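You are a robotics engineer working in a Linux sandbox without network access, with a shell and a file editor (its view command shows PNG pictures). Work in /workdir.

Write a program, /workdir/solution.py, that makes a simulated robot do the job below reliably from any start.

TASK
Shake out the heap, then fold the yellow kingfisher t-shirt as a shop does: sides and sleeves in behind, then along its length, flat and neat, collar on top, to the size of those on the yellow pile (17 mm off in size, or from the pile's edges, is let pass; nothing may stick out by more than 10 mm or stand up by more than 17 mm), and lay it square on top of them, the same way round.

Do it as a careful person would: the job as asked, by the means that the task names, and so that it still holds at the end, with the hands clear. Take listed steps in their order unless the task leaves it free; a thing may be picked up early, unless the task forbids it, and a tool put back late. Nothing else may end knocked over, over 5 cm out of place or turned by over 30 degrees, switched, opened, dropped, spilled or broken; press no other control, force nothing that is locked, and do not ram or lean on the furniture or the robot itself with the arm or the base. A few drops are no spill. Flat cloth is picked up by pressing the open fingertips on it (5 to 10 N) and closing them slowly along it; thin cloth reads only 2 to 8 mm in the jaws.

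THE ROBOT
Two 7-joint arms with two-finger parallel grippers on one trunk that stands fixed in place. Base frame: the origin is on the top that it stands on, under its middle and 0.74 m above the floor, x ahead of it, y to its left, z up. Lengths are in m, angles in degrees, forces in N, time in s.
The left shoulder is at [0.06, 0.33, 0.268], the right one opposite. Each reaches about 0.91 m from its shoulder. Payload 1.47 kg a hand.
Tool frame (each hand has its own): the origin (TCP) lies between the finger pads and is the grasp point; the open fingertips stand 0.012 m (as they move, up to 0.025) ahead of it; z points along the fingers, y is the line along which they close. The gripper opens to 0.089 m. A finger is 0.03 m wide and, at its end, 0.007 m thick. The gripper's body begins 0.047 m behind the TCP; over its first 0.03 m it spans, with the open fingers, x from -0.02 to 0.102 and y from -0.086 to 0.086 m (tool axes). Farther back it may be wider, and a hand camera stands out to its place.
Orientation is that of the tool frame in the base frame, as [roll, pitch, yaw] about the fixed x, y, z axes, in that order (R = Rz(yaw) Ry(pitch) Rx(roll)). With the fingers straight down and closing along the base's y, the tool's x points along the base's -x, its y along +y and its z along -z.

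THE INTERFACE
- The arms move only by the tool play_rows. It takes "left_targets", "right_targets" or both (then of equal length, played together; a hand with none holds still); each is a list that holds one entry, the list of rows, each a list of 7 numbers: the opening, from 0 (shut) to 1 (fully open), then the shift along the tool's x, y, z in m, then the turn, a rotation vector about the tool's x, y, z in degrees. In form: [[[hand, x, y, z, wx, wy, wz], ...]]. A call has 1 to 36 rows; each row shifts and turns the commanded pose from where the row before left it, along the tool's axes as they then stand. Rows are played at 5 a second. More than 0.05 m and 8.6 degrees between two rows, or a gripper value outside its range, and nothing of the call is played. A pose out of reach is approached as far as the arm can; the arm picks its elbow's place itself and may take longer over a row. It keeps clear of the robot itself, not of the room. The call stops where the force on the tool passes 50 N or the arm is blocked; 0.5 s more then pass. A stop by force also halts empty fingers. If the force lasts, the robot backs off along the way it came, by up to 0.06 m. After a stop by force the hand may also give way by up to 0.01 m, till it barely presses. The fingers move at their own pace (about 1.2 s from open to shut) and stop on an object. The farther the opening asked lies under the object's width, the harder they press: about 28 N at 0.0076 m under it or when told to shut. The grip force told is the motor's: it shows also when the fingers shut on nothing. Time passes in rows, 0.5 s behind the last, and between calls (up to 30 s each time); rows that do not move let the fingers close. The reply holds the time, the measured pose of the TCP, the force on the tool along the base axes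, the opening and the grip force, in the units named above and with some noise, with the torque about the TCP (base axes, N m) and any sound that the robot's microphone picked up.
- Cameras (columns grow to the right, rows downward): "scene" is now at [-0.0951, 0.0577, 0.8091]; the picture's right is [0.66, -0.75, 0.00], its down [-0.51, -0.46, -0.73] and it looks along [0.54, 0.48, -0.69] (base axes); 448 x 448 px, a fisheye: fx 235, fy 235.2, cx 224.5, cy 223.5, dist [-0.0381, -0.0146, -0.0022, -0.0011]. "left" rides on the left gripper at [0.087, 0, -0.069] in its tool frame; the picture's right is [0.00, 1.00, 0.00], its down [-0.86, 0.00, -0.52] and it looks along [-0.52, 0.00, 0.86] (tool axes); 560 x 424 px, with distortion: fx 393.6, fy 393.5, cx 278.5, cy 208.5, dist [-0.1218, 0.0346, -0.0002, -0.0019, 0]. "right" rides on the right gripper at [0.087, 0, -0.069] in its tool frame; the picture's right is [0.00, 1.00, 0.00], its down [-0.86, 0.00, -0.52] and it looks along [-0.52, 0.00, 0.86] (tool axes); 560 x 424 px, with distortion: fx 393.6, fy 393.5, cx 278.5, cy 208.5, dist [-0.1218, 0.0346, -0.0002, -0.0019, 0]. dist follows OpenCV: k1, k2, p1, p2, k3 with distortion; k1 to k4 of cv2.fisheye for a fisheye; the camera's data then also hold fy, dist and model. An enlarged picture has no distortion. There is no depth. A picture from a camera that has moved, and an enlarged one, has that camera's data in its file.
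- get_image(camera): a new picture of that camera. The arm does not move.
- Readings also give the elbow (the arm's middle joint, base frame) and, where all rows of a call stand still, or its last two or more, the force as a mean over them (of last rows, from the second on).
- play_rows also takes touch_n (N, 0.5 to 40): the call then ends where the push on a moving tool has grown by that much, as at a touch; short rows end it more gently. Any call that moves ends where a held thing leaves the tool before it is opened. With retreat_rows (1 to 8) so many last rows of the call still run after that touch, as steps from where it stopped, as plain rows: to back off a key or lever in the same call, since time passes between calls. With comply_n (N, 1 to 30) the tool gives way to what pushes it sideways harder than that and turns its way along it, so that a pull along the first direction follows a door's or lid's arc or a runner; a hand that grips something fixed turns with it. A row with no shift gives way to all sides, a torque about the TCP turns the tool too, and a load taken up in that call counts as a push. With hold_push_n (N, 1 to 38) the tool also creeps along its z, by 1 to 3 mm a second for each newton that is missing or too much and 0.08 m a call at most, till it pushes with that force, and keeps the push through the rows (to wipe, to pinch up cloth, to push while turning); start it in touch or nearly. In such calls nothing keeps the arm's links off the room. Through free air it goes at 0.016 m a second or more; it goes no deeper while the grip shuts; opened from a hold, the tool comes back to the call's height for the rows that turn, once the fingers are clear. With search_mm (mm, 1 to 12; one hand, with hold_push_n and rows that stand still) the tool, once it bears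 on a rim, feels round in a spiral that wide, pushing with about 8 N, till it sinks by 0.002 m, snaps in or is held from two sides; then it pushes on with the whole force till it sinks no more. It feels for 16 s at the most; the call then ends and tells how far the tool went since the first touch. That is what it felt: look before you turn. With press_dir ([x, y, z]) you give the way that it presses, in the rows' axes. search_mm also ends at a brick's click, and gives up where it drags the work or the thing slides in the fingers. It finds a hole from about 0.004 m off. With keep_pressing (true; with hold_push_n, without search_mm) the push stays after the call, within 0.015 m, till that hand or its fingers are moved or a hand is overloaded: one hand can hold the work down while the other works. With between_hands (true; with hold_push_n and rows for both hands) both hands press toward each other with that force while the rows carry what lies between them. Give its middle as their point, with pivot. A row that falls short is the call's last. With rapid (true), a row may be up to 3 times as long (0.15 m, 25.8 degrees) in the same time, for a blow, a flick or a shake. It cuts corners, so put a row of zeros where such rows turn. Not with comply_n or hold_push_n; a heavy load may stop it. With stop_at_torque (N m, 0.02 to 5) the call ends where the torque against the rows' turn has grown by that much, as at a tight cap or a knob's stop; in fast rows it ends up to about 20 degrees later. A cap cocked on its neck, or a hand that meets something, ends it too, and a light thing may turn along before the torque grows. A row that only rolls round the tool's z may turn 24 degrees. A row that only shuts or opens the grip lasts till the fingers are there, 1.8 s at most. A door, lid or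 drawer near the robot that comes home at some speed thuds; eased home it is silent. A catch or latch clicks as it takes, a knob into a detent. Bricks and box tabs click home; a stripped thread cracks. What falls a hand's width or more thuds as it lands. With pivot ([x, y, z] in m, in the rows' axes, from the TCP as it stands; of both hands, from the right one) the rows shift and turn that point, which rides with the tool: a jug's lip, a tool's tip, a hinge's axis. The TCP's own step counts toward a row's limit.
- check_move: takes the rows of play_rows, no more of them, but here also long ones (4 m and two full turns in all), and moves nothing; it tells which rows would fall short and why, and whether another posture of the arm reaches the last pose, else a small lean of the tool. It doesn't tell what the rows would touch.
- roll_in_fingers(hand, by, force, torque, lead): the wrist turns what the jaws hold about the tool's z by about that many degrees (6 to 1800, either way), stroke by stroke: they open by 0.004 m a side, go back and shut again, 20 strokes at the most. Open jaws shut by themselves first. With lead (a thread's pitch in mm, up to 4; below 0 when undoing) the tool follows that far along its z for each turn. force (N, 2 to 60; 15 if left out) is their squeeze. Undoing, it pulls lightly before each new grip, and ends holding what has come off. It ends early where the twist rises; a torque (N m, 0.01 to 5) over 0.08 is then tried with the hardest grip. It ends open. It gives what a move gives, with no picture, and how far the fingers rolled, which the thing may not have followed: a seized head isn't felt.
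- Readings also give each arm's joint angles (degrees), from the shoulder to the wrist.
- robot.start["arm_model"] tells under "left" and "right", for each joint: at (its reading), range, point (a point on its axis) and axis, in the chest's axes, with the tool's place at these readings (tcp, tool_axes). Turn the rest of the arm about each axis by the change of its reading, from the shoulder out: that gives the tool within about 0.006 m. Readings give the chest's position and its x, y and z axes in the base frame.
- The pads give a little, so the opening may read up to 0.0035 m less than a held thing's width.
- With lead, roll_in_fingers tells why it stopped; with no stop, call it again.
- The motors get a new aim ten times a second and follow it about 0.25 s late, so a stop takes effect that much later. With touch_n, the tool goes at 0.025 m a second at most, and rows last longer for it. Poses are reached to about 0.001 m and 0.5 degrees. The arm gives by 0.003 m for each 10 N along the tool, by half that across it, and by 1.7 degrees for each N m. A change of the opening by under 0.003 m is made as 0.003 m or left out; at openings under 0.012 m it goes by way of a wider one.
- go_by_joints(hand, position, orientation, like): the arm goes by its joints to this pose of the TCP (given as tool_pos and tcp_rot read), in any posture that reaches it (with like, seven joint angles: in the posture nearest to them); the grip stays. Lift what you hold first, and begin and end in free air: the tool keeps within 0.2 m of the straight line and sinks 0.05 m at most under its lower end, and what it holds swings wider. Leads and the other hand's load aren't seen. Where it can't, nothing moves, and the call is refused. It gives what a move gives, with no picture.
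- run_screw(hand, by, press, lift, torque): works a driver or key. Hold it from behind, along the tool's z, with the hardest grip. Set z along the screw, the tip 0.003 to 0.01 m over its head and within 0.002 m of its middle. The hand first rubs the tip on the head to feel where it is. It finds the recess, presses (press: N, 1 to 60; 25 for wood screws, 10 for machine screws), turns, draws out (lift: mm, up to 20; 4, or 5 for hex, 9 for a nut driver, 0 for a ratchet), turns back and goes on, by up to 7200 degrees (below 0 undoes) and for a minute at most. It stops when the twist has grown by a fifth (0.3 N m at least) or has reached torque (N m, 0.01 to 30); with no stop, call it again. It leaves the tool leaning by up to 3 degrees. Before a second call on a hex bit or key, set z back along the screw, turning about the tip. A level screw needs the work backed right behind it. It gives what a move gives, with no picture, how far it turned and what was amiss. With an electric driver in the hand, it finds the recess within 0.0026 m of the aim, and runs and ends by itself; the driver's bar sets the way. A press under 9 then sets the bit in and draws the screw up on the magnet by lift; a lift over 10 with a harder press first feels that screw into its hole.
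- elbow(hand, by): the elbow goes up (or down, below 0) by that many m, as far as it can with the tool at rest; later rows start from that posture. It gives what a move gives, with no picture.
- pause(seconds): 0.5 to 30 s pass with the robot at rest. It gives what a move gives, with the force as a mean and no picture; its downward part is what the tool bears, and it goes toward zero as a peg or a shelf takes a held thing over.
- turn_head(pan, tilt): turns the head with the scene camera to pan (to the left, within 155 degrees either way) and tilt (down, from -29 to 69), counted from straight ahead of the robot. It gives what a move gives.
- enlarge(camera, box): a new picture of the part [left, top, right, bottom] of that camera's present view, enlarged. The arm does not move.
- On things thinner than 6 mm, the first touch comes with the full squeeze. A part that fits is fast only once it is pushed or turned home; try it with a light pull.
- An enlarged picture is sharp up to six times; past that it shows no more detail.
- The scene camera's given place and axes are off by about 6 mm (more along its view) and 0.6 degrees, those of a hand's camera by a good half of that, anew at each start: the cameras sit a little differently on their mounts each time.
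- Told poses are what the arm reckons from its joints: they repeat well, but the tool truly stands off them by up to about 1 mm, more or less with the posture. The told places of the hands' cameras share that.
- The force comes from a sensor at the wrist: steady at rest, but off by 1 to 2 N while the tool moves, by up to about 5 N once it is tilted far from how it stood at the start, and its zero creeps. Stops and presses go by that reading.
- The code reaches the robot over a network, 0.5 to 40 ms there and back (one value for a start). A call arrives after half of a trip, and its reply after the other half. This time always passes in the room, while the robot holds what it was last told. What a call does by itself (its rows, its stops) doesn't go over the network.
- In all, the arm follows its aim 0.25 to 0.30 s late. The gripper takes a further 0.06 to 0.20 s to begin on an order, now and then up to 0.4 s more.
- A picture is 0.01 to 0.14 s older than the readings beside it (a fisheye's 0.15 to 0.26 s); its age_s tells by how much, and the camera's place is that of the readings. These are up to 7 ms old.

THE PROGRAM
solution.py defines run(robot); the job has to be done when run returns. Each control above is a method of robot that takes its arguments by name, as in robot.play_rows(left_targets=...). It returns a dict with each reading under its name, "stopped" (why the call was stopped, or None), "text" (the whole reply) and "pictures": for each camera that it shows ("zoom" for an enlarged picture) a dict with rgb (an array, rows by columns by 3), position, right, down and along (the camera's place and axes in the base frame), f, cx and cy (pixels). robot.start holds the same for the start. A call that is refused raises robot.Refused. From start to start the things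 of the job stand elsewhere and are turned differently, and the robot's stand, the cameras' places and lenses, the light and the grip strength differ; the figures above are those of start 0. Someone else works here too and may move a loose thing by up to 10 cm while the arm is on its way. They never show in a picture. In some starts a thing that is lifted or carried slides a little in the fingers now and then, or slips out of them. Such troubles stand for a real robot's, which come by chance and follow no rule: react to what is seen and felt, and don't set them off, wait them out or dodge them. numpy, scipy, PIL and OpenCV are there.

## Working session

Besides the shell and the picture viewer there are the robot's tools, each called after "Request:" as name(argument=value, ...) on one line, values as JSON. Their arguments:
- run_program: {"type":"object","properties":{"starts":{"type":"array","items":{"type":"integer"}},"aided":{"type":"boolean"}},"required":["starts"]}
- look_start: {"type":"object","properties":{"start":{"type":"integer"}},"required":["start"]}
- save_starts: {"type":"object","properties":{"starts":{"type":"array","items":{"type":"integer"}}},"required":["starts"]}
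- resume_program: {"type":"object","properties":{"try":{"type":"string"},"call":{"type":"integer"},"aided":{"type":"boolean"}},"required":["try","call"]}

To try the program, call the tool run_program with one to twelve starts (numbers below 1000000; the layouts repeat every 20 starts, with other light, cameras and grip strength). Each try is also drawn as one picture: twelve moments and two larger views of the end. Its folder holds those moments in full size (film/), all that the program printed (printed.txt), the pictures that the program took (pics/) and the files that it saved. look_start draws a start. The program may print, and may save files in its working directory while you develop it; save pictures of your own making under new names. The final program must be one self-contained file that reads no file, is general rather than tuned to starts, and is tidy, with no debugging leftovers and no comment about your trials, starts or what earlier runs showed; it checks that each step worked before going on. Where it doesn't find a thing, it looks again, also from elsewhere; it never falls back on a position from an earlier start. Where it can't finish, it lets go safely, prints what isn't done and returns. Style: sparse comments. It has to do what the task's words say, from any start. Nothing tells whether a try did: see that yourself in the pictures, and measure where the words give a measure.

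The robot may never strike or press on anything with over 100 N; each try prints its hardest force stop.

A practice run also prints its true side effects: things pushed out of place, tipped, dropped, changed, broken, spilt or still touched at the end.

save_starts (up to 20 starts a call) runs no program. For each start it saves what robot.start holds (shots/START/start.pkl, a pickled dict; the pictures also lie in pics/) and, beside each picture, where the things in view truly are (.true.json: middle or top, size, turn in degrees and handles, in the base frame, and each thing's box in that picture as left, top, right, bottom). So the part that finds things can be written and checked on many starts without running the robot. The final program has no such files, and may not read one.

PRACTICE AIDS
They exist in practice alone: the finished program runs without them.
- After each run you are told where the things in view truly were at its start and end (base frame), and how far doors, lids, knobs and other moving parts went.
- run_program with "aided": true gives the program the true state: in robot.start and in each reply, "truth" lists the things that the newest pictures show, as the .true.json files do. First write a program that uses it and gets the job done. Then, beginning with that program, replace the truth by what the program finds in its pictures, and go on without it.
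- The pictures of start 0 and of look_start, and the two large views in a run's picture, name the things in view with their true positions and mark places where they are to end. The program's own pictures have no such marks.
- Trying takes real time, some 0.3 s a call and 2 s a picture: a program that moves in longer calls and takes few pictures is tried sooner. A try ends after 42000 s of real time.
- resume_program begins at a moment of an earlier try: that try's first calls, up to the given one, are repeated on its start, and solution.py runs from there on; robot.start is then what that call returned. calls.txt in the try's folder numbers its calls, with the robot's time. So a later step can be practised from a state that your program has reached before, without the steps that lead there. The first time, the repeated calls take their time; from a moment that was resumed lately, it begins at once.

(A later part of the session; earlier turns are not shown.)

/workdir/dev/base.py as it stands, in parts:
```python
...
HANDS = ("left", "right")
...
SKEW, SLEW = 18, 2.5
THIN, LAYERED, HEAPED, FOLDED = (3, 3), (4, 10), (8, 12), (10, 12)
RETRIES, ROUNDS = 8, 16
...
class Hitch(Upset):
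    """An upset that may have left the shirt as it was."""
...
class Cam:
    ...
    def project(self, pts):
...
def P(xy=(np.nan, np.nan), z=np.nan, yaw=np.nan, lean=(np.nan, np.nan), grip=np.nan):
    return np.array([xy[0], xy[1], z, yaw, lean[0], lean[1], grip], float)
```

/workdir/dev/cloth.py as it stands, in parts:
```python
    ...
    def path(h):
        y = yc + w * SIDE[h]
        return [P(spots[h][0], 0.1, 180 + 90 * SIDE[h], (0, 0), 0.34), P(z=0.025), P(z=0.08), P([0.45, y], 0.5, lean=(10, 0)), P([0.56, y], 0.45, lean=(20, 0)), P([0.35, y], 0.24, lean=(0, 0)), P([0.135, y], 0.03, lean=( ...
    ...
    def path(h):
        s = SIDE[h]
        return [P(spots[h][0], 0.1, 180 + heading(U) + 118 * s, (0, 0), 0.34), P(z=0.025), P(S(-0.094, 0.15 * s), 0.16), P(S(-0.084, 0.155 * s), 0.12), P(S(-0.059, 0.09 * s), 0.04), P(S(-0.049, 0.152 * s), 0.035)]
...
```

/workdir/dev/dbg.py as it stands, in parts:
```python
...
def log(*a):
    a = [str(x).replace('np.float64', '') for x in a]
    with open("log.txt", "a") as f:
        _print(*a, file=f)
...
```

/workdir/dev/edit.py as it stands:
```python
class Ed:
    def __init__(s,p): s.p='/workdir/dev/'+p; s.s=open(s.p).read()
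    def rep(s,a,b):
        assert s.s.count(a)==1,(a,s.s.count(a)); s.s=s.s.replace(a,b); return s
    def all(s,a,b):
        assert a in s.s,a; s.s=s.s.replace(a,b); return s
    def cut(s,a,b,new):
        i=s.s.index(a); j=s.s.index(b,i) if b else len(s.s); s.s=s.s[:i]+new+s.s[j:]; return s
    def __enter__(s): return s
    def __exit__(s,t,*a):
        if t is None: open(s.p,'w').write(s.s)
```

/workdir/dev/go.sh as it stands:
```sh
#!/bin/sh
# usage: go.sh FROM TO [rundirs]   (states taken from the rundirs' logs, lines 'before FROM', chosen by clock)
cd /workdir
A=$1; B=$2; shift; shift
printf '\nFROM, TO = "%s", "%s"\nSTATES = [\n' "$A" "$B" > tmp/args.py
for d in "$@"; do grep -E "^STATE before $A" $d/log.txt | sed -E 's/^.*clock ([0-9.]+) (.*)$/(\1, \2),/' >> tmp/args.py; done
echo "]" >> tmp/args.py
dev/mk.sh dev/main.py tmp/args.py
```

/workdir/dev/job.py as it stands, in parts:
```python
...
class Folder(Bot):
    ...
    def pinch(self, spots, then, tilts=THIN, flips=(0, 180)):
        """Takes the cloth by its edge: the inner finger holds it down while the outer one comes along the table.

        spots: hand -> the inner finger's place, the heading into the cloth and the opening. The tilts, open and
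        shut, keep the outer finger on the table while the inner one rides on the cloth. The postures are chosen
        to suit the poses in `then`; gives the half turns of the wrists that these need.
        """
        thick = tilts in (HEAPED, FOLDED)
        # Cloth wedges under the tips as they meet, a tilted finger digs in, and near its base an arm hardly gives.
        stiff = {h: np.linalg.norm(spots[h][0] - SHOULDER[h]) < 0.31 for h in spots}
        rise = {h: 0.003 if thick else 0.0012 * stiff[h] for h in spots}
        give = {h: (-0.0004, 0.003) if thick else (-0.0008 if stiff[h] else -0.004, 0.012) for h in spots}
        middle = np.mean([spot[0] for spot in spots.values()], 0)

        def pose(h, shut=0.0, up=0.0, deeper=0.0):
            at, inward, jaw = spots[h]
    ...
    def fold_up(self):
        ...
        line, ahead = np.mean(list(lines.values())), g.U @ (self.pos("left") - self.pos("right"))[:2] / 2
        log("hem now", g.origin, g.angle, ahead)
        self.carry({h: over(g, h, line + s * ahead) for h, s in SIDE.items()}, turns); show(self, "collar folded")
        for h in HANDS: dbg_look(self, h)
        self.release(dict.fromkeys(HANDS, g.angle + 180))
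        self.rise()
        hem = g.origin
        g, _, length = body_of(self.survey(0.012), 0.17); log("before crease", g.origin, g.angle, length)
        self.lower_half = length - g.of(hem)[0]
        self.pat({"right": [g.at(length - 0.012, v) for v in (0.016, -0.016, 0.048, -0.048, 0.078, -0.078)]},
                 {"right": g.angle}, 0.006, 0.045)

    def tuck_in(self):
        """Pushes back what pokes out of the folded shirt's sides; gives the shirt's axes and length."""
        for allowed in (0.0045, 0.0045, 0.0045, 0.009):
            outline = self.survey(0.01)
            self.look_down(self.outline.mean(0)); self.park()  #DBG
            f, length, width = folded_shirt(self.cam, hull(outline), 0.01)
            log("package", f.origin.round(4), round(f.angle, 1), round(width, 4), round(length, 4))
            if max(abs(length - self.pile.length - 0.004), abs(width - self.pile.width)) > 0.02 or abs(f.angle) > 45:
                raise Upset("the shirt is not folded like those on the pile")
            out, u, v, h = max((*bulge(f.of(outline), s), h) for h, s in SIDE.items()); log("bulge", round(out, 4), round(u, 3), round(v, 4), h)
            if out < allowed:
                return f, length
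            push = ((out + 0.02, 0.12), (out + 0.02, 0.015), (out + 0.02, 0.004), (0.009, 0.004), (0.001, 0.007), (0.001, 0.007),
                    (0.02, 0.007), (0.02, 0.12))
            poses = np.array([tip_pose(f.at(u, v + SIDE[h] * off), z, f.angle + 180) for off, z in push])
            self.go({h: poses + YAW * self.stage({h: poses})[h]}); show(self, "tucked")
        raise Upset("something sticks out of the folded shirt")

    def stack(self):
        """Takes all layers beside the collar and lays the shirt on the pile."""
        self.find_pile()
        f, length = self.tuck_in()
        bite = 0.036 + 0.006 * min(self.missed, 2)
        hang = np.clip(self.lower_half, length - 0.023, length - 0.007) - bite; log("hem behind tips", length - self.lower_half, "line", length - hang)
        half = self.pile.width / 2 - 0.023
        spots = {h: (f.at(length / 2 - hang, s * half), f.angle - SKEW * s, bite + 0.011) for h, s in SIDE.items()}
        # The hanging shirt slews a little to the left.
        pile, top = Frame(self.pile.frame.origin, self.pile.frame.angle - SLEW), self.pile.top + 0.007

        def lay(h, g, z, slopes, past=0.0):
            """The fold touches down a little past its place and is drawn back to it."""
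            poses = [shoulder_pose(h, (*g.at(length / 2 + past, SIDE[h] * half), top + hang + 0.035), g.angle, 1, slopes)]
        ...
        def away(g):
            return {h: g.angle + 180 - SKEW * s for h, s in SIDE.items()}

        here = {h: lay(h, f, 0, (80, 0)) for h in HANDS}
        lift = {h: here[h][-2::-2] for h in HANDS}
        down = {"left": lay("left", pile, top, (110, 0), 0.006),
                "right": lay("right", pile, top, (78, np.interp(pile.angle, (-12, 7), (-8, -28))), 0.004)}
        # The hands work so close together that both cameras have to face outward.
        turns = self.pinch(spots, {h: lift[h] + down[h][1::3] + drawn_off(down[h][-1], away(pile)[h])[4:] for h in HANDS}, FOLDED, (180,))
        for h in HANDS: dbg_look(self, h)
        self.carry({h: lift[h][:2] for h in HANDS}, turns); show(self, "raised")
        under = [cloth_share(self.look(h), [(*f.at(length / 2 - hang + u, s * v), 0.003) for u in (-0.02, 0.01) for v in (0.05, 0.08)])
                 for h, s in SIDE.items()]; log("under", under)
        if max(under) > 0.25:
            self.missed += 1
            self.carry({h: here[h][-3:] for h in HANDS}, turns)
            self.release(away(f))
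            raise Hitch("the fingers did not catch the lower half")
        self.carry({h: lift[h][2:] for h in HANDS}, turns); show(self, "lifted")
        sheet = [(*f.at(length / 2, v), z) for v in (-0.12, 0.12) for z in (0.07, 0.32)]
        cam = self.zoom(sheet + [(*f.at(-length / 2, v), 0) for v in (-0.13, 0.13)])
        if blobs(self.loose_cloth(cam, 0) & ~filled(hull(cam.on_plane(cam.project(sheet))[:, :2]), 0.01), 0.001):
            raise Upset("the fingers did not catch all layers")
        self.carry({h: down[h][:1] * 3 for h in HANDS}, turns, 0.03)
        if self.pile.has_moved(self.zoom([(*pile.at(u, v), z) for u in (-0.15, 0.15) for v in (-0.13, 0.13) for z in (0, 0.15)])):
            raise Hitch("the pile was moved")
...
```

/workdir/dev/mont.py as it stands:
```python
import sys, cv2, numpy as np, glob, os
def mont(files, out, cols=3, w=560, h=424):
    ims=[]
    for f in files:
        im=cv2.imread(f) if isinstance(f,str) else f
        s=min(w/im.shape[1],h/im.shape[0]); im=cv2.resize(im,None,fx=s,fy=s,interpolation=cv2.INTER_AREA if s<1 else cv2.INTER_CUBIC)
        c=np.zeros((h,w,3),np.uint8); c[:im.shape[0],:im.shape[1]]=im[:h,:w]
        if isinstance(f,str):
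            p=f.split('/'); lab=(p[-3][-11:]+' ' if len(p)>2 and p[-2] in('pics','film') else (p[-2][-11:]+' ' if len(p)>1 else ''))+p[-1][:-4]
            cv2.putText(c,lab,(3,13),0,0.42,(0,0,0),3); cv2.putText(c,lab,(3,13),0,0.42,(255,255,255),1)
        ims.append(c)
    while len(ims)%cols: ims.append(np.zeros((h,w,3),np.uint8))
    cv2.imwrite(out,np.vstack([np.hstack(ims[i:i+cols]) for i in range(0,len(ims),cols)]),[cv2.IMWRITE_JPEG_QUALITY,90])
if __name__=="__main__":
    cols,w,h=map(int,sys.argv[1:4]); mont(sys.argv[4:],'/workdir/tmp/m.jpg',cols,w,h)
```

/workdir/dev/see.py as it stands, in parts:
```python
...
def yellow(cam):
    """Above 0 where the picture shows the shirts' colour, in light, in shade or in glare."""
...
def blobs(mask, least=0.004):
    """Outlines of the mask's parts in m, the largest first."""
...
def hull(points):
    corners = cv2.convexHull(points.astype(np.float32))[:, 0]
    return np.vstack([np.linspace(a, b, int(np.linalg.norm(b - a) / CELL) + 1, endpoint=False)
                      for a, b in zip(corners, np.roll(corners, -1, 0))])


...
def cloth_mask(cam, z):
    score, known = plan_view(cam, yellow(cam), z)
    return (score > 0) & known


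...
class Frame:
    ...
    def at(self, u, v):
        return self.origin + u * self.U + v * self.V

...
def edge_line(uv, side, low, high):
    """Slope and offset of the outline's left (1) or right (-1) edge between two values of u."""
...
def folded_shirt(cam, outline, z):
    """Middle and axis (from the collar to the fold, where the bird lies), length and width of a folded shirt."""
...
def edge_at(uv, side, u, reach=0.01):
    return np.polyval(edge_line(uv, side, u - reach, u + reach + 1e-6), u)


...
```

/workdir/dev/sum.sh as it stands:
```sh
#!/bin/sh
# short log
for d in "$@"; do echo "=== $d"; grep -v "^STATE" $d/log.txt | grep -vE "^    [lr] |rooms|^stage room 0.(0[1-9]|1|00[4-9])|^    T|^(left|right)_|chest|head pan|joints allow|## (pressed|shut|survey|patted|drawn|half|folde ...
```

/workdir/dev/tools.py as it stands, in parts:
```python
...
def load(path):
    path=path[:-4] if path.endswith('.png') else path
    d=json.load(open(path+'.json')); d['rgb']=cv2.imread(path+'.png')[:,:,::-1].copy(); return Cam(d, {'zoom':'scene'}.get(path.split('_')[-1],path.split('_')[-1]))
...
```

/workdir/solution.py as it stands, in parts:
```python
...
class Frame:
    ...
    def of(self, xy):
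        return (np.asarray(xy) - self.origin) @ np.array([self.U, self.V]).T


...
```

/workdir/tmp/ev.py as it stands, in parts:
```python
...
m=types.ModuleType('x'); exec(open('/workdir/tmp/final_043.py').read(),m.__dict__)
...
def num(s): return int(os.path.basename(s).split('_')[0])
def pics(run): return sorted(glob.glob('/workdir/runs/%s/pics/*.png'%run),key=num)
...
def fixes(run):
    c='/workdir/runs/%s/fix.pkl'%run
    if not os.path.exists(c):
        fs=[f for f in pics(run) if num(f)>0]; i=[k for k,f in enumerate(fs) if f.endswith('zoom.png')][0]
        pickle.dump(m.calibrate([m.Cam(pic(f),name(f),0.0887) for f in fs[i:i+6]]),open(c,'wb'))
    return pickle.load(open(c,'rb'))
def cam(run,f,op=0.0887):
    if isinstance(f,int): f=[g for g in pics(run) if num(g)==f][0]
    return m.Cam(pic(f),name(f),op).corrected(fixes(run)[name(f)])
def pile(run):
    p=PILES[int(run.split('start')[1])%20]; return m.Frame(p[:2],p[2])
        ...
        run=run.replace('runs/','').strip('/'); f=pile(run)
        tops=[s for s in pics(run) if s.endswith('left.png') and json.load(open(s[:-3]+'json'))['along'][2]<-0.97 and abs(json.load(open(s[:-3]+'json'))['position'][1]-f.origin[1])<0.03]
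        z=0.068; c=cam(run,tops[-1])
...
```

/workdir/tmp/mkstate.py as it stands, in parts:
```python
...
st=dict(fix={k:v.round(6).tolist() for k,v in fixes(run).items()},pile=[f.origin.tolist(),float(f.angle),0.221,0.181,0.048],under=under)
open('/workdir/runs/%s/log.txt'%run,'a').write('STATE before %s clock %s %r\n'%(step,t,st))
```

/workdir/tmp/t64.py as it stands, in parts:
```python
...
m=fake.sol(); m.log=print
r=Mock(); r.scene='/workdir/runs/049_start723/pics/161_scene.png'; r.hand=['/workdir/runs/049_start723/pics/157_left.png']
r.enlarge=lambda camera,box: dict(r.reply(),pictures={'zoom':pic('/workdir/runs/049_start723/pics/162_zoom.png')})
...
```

View /workdir/tmp/m.jpg

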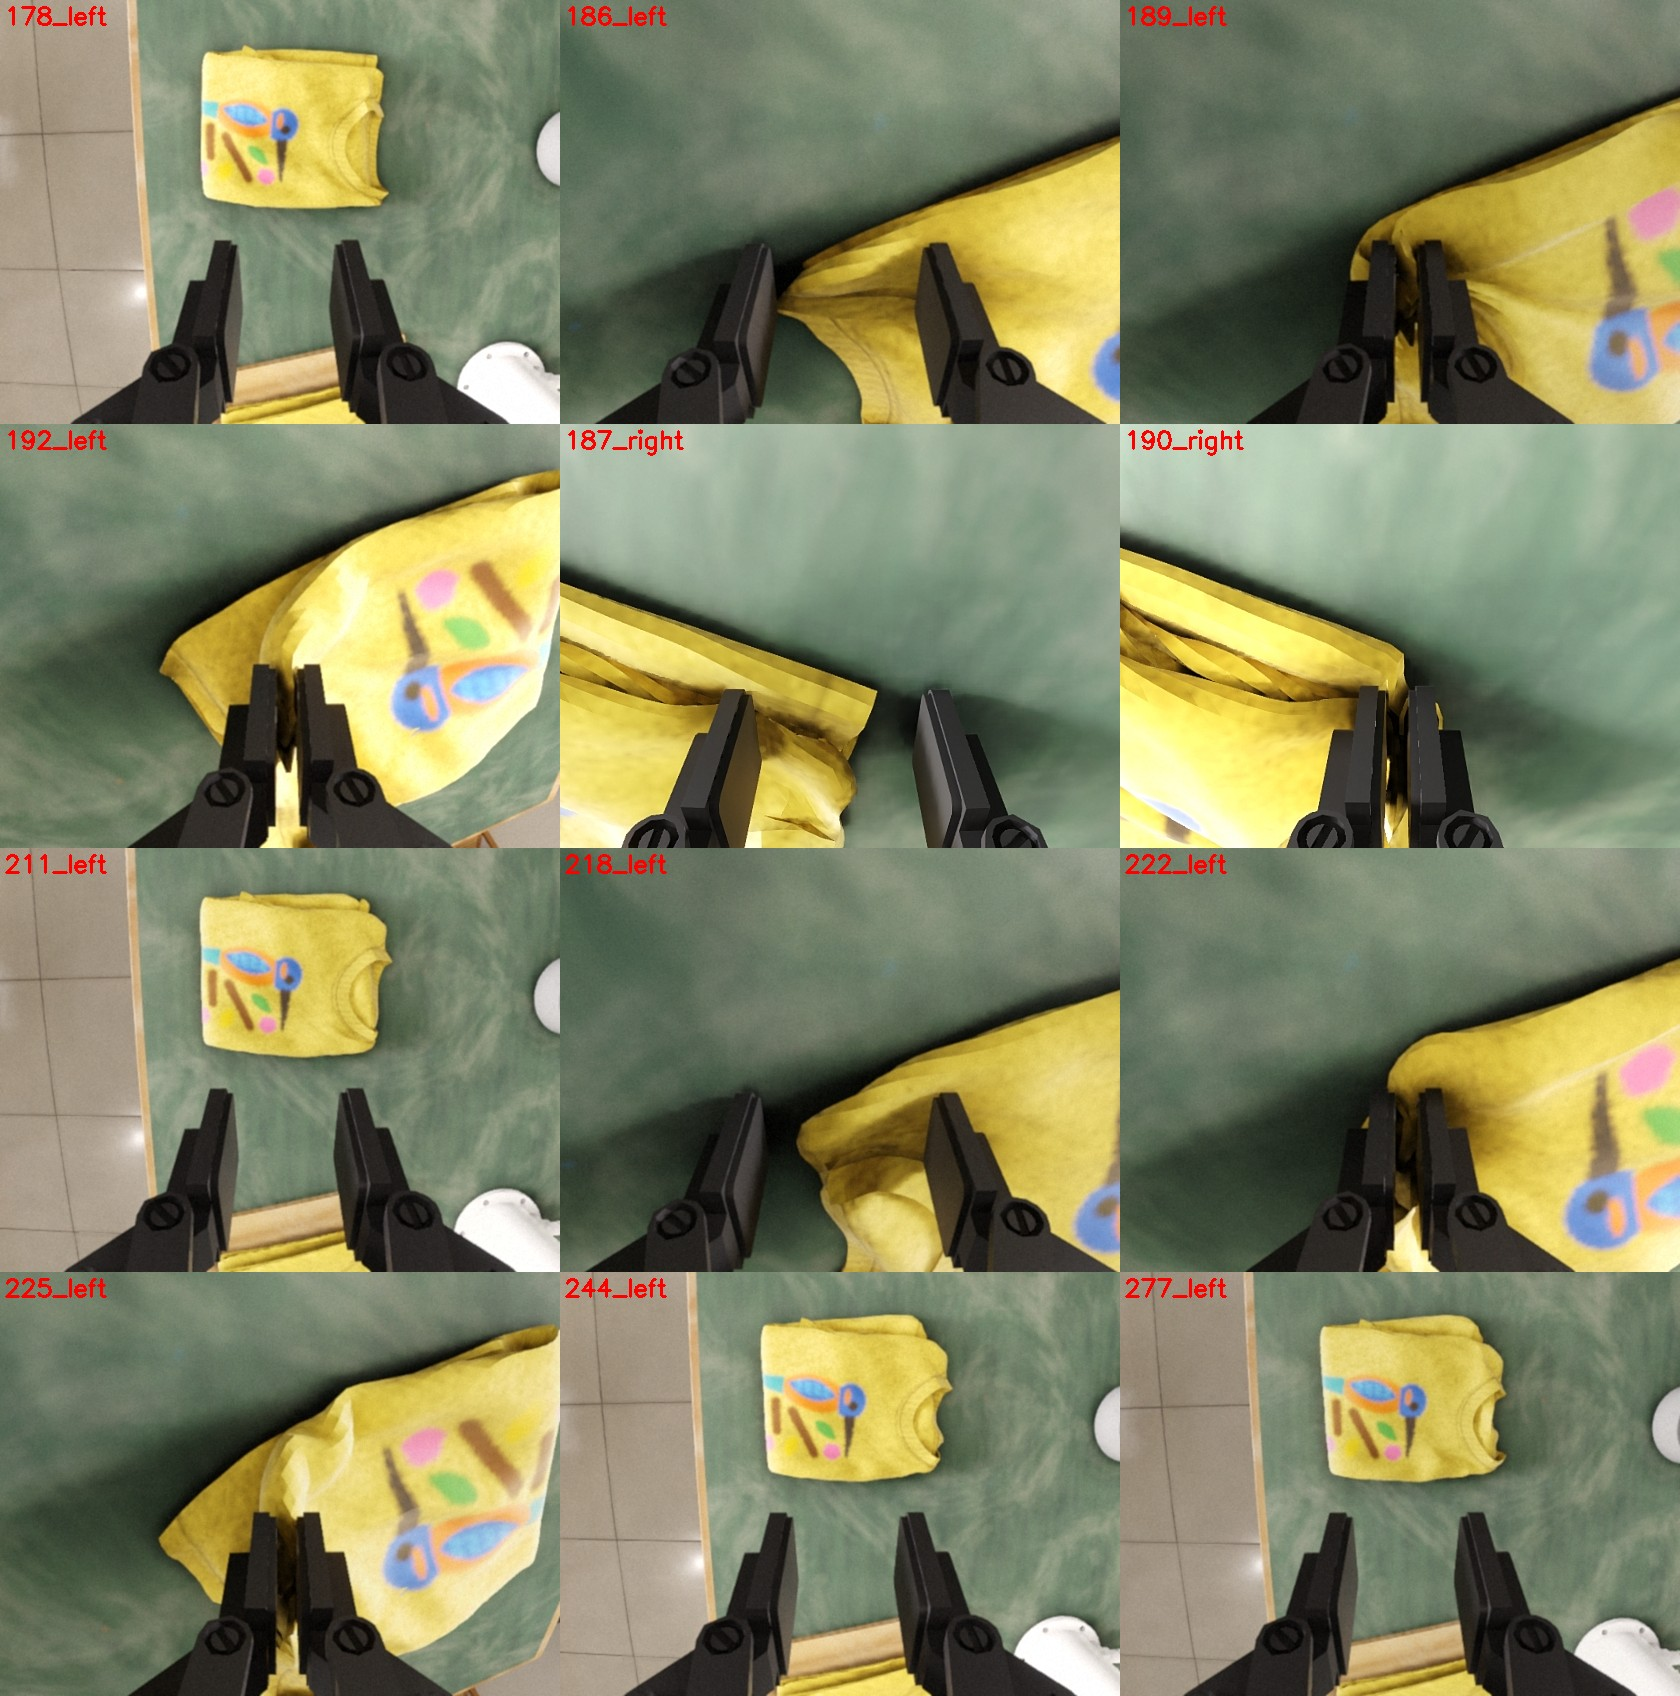

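```bash
cd /workdir && cat > tmp/ed51.py <<'EOF'
import sys; sys.path.insert(0,'/workdir/dev')
from edit import Ed
with Ed('job.py') as e:
    e.rep('''        bite = 0.036 + 0.006 * min(self.missed, 2)
''','''        bite, tilts = (0.046, DEEPER) if self.missed else (0.036, FOLDED)
''')
    e.rep('''for h in HANDS}, FOLDED, (180,))''','''for h in HANDS}, tilts, (180,))''')
    e.rep('''thick = tilts in (HEAPED, FOLDED)''','''thick = tilts in (HEAPED, FOLDED, DEEPER)''')
    e.rep('''            raise Hitch("the fingers did not catch the lower half")''','''            raise (Hitch if self.missed < 3 else Upset)("the fingers did not catch the lower half")''')
    e.rep('''        self.lower_half = length - g.of(hem)[0]
''','''        self.lower_half, self.missed = length - g.of(hem)[0], 0
''')
with Ed('base.py') as e:
    e.rep('''THIN, LAYERED, HEAPED, FOLDED = (3, 3), (4, 10), (8, 12), (10, 12)''','''THIN, LAYERED, HEAPED, FOLDED, DEEPER = (3, 3), (4, 10), (8, 12), (10, 12), (7.5, 12)''')
EOF
python3 tmp/ed51.py && dev/go.sh stack views tmp/s723 && sed -i 's/for allowed in (0.0045, 0.0045, 0.0045, 0.009):/for allowed in (0.0045 if self.missed else 0.002, 0.0045, 0.0045, 0.009):/' solution.py && grep -c "else 0.002, 0.0045" solution.py
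```

```text
1
```

Request:
resume_program(try="049_start723", call=136, aided=true)

```text
start 723: the program ran to its end; ended at 406 s after 79 calls; force stops 0; side effects: none; picture: runs/051_start723/film.png
truly, at the start (base frame, m): yellow kingfisher t-shirt middle [0.281, 0.093, 0.032], its own corners (two of the hem, then the upper outer ends) [[0.285, 0.014, 0.001], [0.276, 0.086, 0.001], [0.379, 0.142, 0.001], [0.204, 0.038, 0.001]], the middle of its top edge [0.303, 0.177, 0.005], 21% lying open; folded yellow t-shirt middle [0.34, 0.417, 0.043], turned 104.0 degrees; folded yellow t-shirt middle [0.33, 0.405, 0.022], turned 102.0 degrees; shirt ware board middle [0.336, 0.411, 0.006], turned 103.0 degrees
truly, at the end (base frame, m): yellow kingfisher t-shirt middle [0.354, 0.406, 0.065], its own corners (two of the hem, then the upper outer ends) [[0.273, 0.376, 0.057], [0.256, 0.416, 0.057], [0.372, 0.37, 0.062], [0.397, 0.367, 0.065]], the middle of its top edge [0.227, 0.418, 0.055], 27% lying open; folded yellow t-shirt middle [0.34, 0.417, 0.043], turned 104.0 degrees; folded yellow t-shirt middle [0.33, 0.405, 0.022], turned 102.0 degrees; shirt ware board middle [0.336, 0.411, 0.006], turned 103.0 degrees
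```

```bash
cd /workdir && dev/sum.sh runs/051_start723 && grep -A2 -E "## (pressed|shut|raised|still)" runs/051_start723/log.txt | cut -c1-130 | head -30; cp runs/049_start723/fix.pkl runs/051_start723/; python3 - <<'EOF'
import sys; sys.path.insert(0,'/workdir/tmp')
from ev import *
ims=[]
for f in pics('051_start723'):
    if f.endswith('left.png') or f.endswith('zoom.png'):
        im=cv2.imread(f); im=cv2.resize(im,(560,424)) if 'zoom' in f else im; cv2.putText(im,str(num(f)),(4,24),0,0.8,(0,0,255),2); ims.append(im)
print(len(ims))
mont.mont(ims[3:],'/workdir/tmp/m.jpg',5,392,297)
EOF
```

```text
=== runs/051_start723
pile [0.3394 0.4159] 14.3 [0.2196 0.1805 0.043 ]
package [ 0.3548 -0.0198] -2.6 0.1801 0.218
bulge 0.0029 0.066 -0.0874 right
## tucked t=276.3 
package [ 0.3558 -0.0191] -1.1 0.1787 0.2162
bulge 0.0013 0.011 0.0888 left
hem behind tips 0.008174753452283884 line 0.04417475345228389
## raised t=297.8 
under [(0.11667079514490959), (0.0)]
REPORT pile [0.34, 0.417, 0.043] 104.0 corners [[83.0, -107.0], [110.0, 59.0], [-101.0, 91.0], [-104.0, -54.0]] neck [-106.   32.] own [[-69.0, -20.0], [-81.0, 19.0], [19.0, -54.0], [44.0, -62.0]] top 0.097 centre [ 10. -14.] 0.06
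REPORT pile [0.34, 0.417, 0.043] 104.0 corners [[89.0, -111.0], [115.0, 57.0], [-100.0, 89.0], [-111.0, -59.0]] neck [-109.   28.] own [[-75.0, -24.0], [-82.0, 19.0], [20.0, -53.0], [43.0, -62.0]] top 0.091 centre [ 11. -14.] 0.06
over [0.0053 0.0015 0.0126 0.0193] 0.027711857919314093
FAULTS ["the shirt is not square with the pile's edges"]
## pressed t=294.2 real=59 
    l [0.2671, 0.0576, 0.0299] [251.0, 9.0, -3.0] F [0.1, 0.7, 2.4] op 0.0468 0.1 elb 0.092 
    r [0.2645, -0.0923, 0.0297] [107.0, 10.0, 3.0] F [0.2, -0.8, 3.5] op 0.0471 0.5 elb 0.0681 
--
## shut t=296.6 real=102 
    l [0.2887, 0.049, 0.0317] [251.0, 11.0, -4.0] F [-3.2, 1.2, 12.0] op 0.0075 15.2 elb 0.097 [69.2, 1.7, -20.2, 158.4, -29.3, 10
    r [0.2866, -0.0837, 0.0319] [107.0, 11.0, 3.0] F [-3.6, -2.3, 17.4] op 0.0045 23.4 elb 0.0831 [23.3, -2.9, 21.4, 164.2, -31.1,
--
## raised t=297.8 real=122 
    l [0.3039, 0.0537, 0.082] [253.0, 12.0, -11.0] F [-0.1, 0.5, 0.3] op 0.0063 12.6 elb 0.0801 
    r [0.301, -0.0896, 0.0815] [105.0, 12.0, 10.0] F [0.1, 0.0, -0.2] op 0.0036 28.4 elb 0.0319 
19
```

View /workdir/tmp/m.jpg

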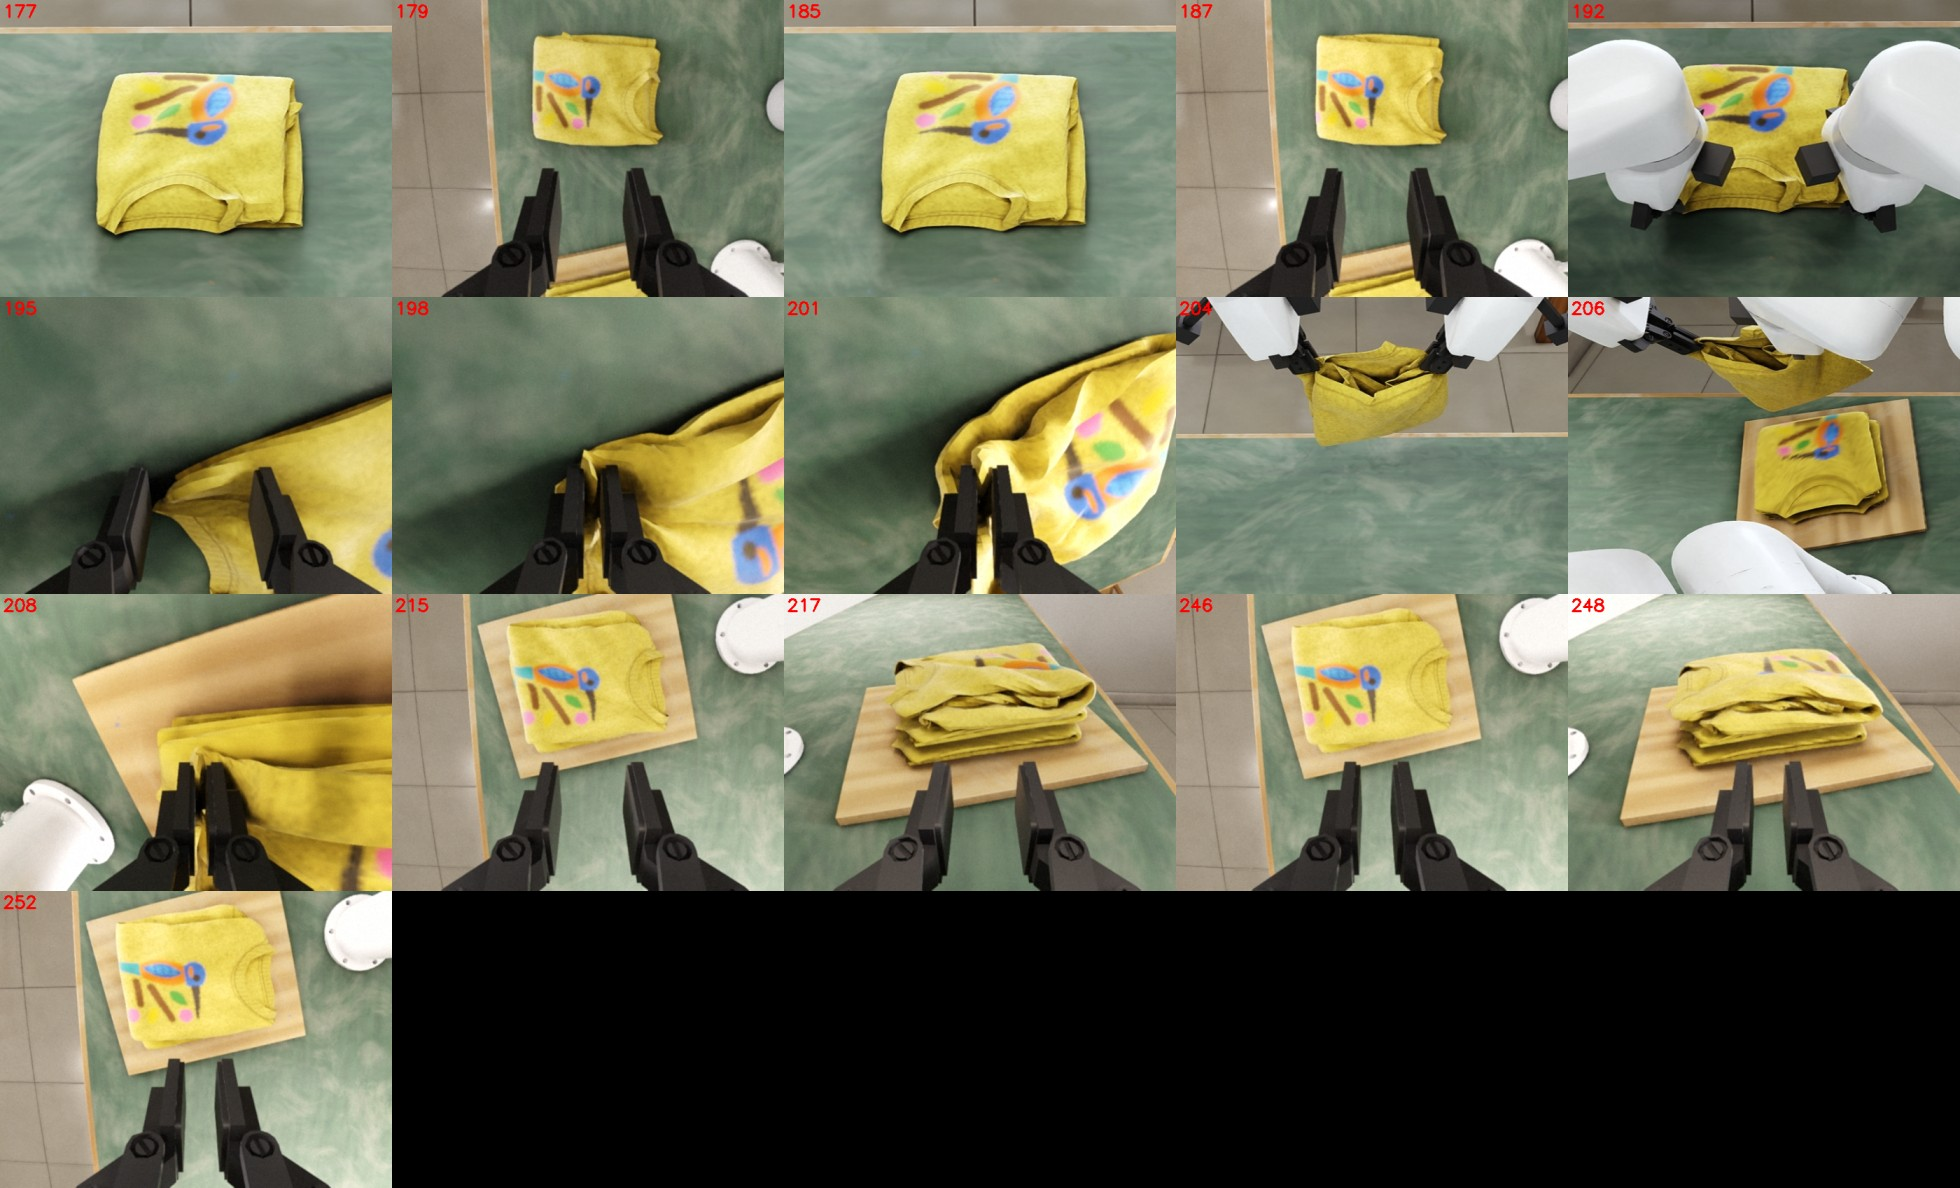

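```bash
cd /workdir && cat > tmp/t65.py <<'EOF'
import sys; sys.path.insert(0,'/workdir/tmp')
from ev import *
ims=[]; rows=[]
for run in sys.argv[1:]:
    run=run.replace('runs/','').strip('/')
    fs=pics(run)
    i=[i+1 for i in range(len(fs)-1) if fs[i].endswith('scene.png') and fs[i+1].endswith('zoom.png')][-1]
    c=cam(run,fs[i]); P=pile(run)
    o=[o for o in m.blobs(m.cloth_mask(c,0.01)) if np.linalg.norm(o.mean(0)-P.origin)>0.2][0]
    f,L,W=m.folded_shirt(c,m.hull(o),0.01)
    zs=[s for s in fs[i+1:] if s.endswith('zoom.png')]
    c=cam(run,zs[1])
    z,v=np.meshgrid(np.arange(0.3,-0.1,-0.001),np.arange(0.16,-0.16,-0.001),indexing='ij')
    pts=np.dstack([f.at(L/2,0)+v[...,None]*f.V,z]); px=c.project(pts).astype(np.float32)
    im=np.ascontiguousarray(cv2.remap(c.rgb,px,None,cv2.INTER_LINEAR)[:,:,::-1])
    mask=cv2.remap(m.yellow(c),px,None,cv2.INTER_LINEAR)>0
    mask=cv2.morphologyEx(mask.astype(np.uint8),cv2.MORPH_OPEN,np.ones((3,3),np.uint8))
    ct=max(cv2.findContours(mask,cv2.RETR_EXTERNAL,cv2.CHAIN_APPROX_NONE)[0],key=cv2.contourArea)[:,0]
    zv=np.c_[0.3-ct[:,1]*0.001,0.16-ct[:,0]*0.001]
    b=m.edge_line(zv[:,::-1],-1,-0.065,0.065)
    l,r=(m.edge_at(zv,s,b[1]+s*b[0]*0.08+0.04,0.015) for s in (1,-1))
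    cv2.polylines(im,[ct],True,(0,0,255),1); cv2.putText(im,run,(4,24),0,0.7,(0,0,255),2); ims.append(im)
    tops=[s for s in fs if s.endswith('left.png') and json.load(open(s[:-3]+'json'))['along'][2]<-0.97 and abs(json.load(open(s[:-3]+'json'))['position'][1]-P.origin[1])<0.03]
    c=cam(run,tops[-1]); o=[o for o in m.blobs(m.cloth_mask(c,0.068),0.01) if np.linalg.norm(o.mean(0)-P.origin)<0.1][0]
    uv=P.of(m.hull(o)); e=m.edge_line(uv[:,::-1],1,-0.06,0.06)
    mid=lambda u:(m.edge_at(uv,1,u)+m.edge_at(uv,-1,u))/2
    slew=0 if run<'049' else 2.5
    rep=''
    lg='/workdir/runs/%s/log.txt'%run
    if os.path.exists(lg):
        t=[x for x in open(lg) if x.startswith('REPORT')][-1]; C=np.array(eval(t.split('corners ')[1].split(' neck')[0])); C=C[np.argsort(-C[:,0])]
        fold=C[:2][np.argsort(C[:2,1])]; rep='truth fold mid v %.0f u %.0f angle %.1f'%(fold[:,1].mean()+slew*1.9,fold[:,0].mean(),np.degrees(np.arctan2(fold[0,0]-fold[1,0],fold[1,1]-fold[0,1]))+slew)
    print(run,'hang slope %5.1f z %3.0f mid %5.1f w %3.0f | fold angle %5.1f u %3.0f mid@85 %5.1f mid@-60 %5.1f'%(np.degrees(b[0]),1000*b[1],500*(l+r),1000*(l-r),-np.degrees(e[0])+slew,1000*e[1],1000*mid(0.085)+slew*1.5,1000*mid(-0.06)-slew*1.05),rep)
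mont.mont(ims,'/workdir/tmp/m.jpg',5,320,400)
EOF
python3 tmp/t65.py runs/048_* runs/049_* runs/051_*
```

```text
048_start622 hang slope   5.3 z 104 mid   3.4 w 168 | fold angle   5.3 u 114 mid@85   3.0 mid@-60  -1.8 truth fold mid v 7 u 112 angle 4.9
048_start625 hang slope   8.0 z 100 mid   5.5 w 174 | fold angle   3.9 u 115 mid@85   5.4 mid@-60  -1.8 truth fold mid v 10 u 112 angle 2.6
048_start626 hang slope   2.6 z 114 mid   4.7 w 171 | fold angle   2.9 u 106 mid@85   2.3 mid@-60  -5.3 truth fold mid v 2 u 104 angle 3.7
048_start628 hang slope -13.9 z  93 mid  -1.6 w 175 | fold angle   0.2 u 114 mid@85  -3.9 mid@-60  -2.0 truth fold mid v -4 u 109 angle 2.6
048_start632 hang slope   9.7 z  99 mid  -2.6 w 175 | fold angle   5.5 u 114 mid@85  12.3 mid@-60   2.0 truth fold mid v 14 u 110 angle 5.4
048_start634 hang slope   5.6 z 111 mid   1.1 w 174 | fold angle   4.0 u 111 mid@85   1.6 mid@-60  -1.7 truth fold mid v 6 u 104 angle 6.5
048_start637 hang slope   4.7 z 104 mid   0.7 w 180 | fold angle   3.8 u 112 mid@85   5.4 mid@-60  -1.1 truth fold mid v 10 u 106 angle 5.3
048_start639 hang slope   2.7 z 107 mid  -4.3 w 177 | fold angle   0.2 u 115 mid@85  -0.1 mid@-60   2.0 truth fold mid v -2 u 112 angle 0.3
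049_start720 hang slope  -7.6 z 104 mid  -0.9 w 183 | fold angle  -1.2 u 110 mid@85   0.6 mid@-60   1.5 
049_start721 hang slope  -1.7 z 105 mid  -7.0 w 177 | fold angle  -0.1 u 109 mid@85  -3.7 mid@-60  -2.3 
049_start723 hang slope   0.6 z 101 mid  -1.2 w 170 | fold angle   3.7 u 106 mid@85   0.3 mid@-60  -4.6 
049_start724 hang slope  18.8 z 104 mid   3.1 w 169 | fold angle   3.2 u 114 mid@85   8.3 mid@-60   2.5 
049_start727 hang slope   2.2 z 106 mid   2.5 w 175 | fold angle   0.7 u 112 mid@85   4.6 mid@-60  -1.9 
049_start734 hang slope  -1.4 z 108 mid  -4.5 w 173 | fold angle   1.0 u 110 mid@85  -2.9 mid@-60  -2.9 
051_start723 hang slope -24.0 z  87 mid -14.0 w 158 | fold angle  -4.2 u 107 mid@85  -9.0 mid@-60  -6.7 truth fold mid v -22 u 102 angle -6.3
```

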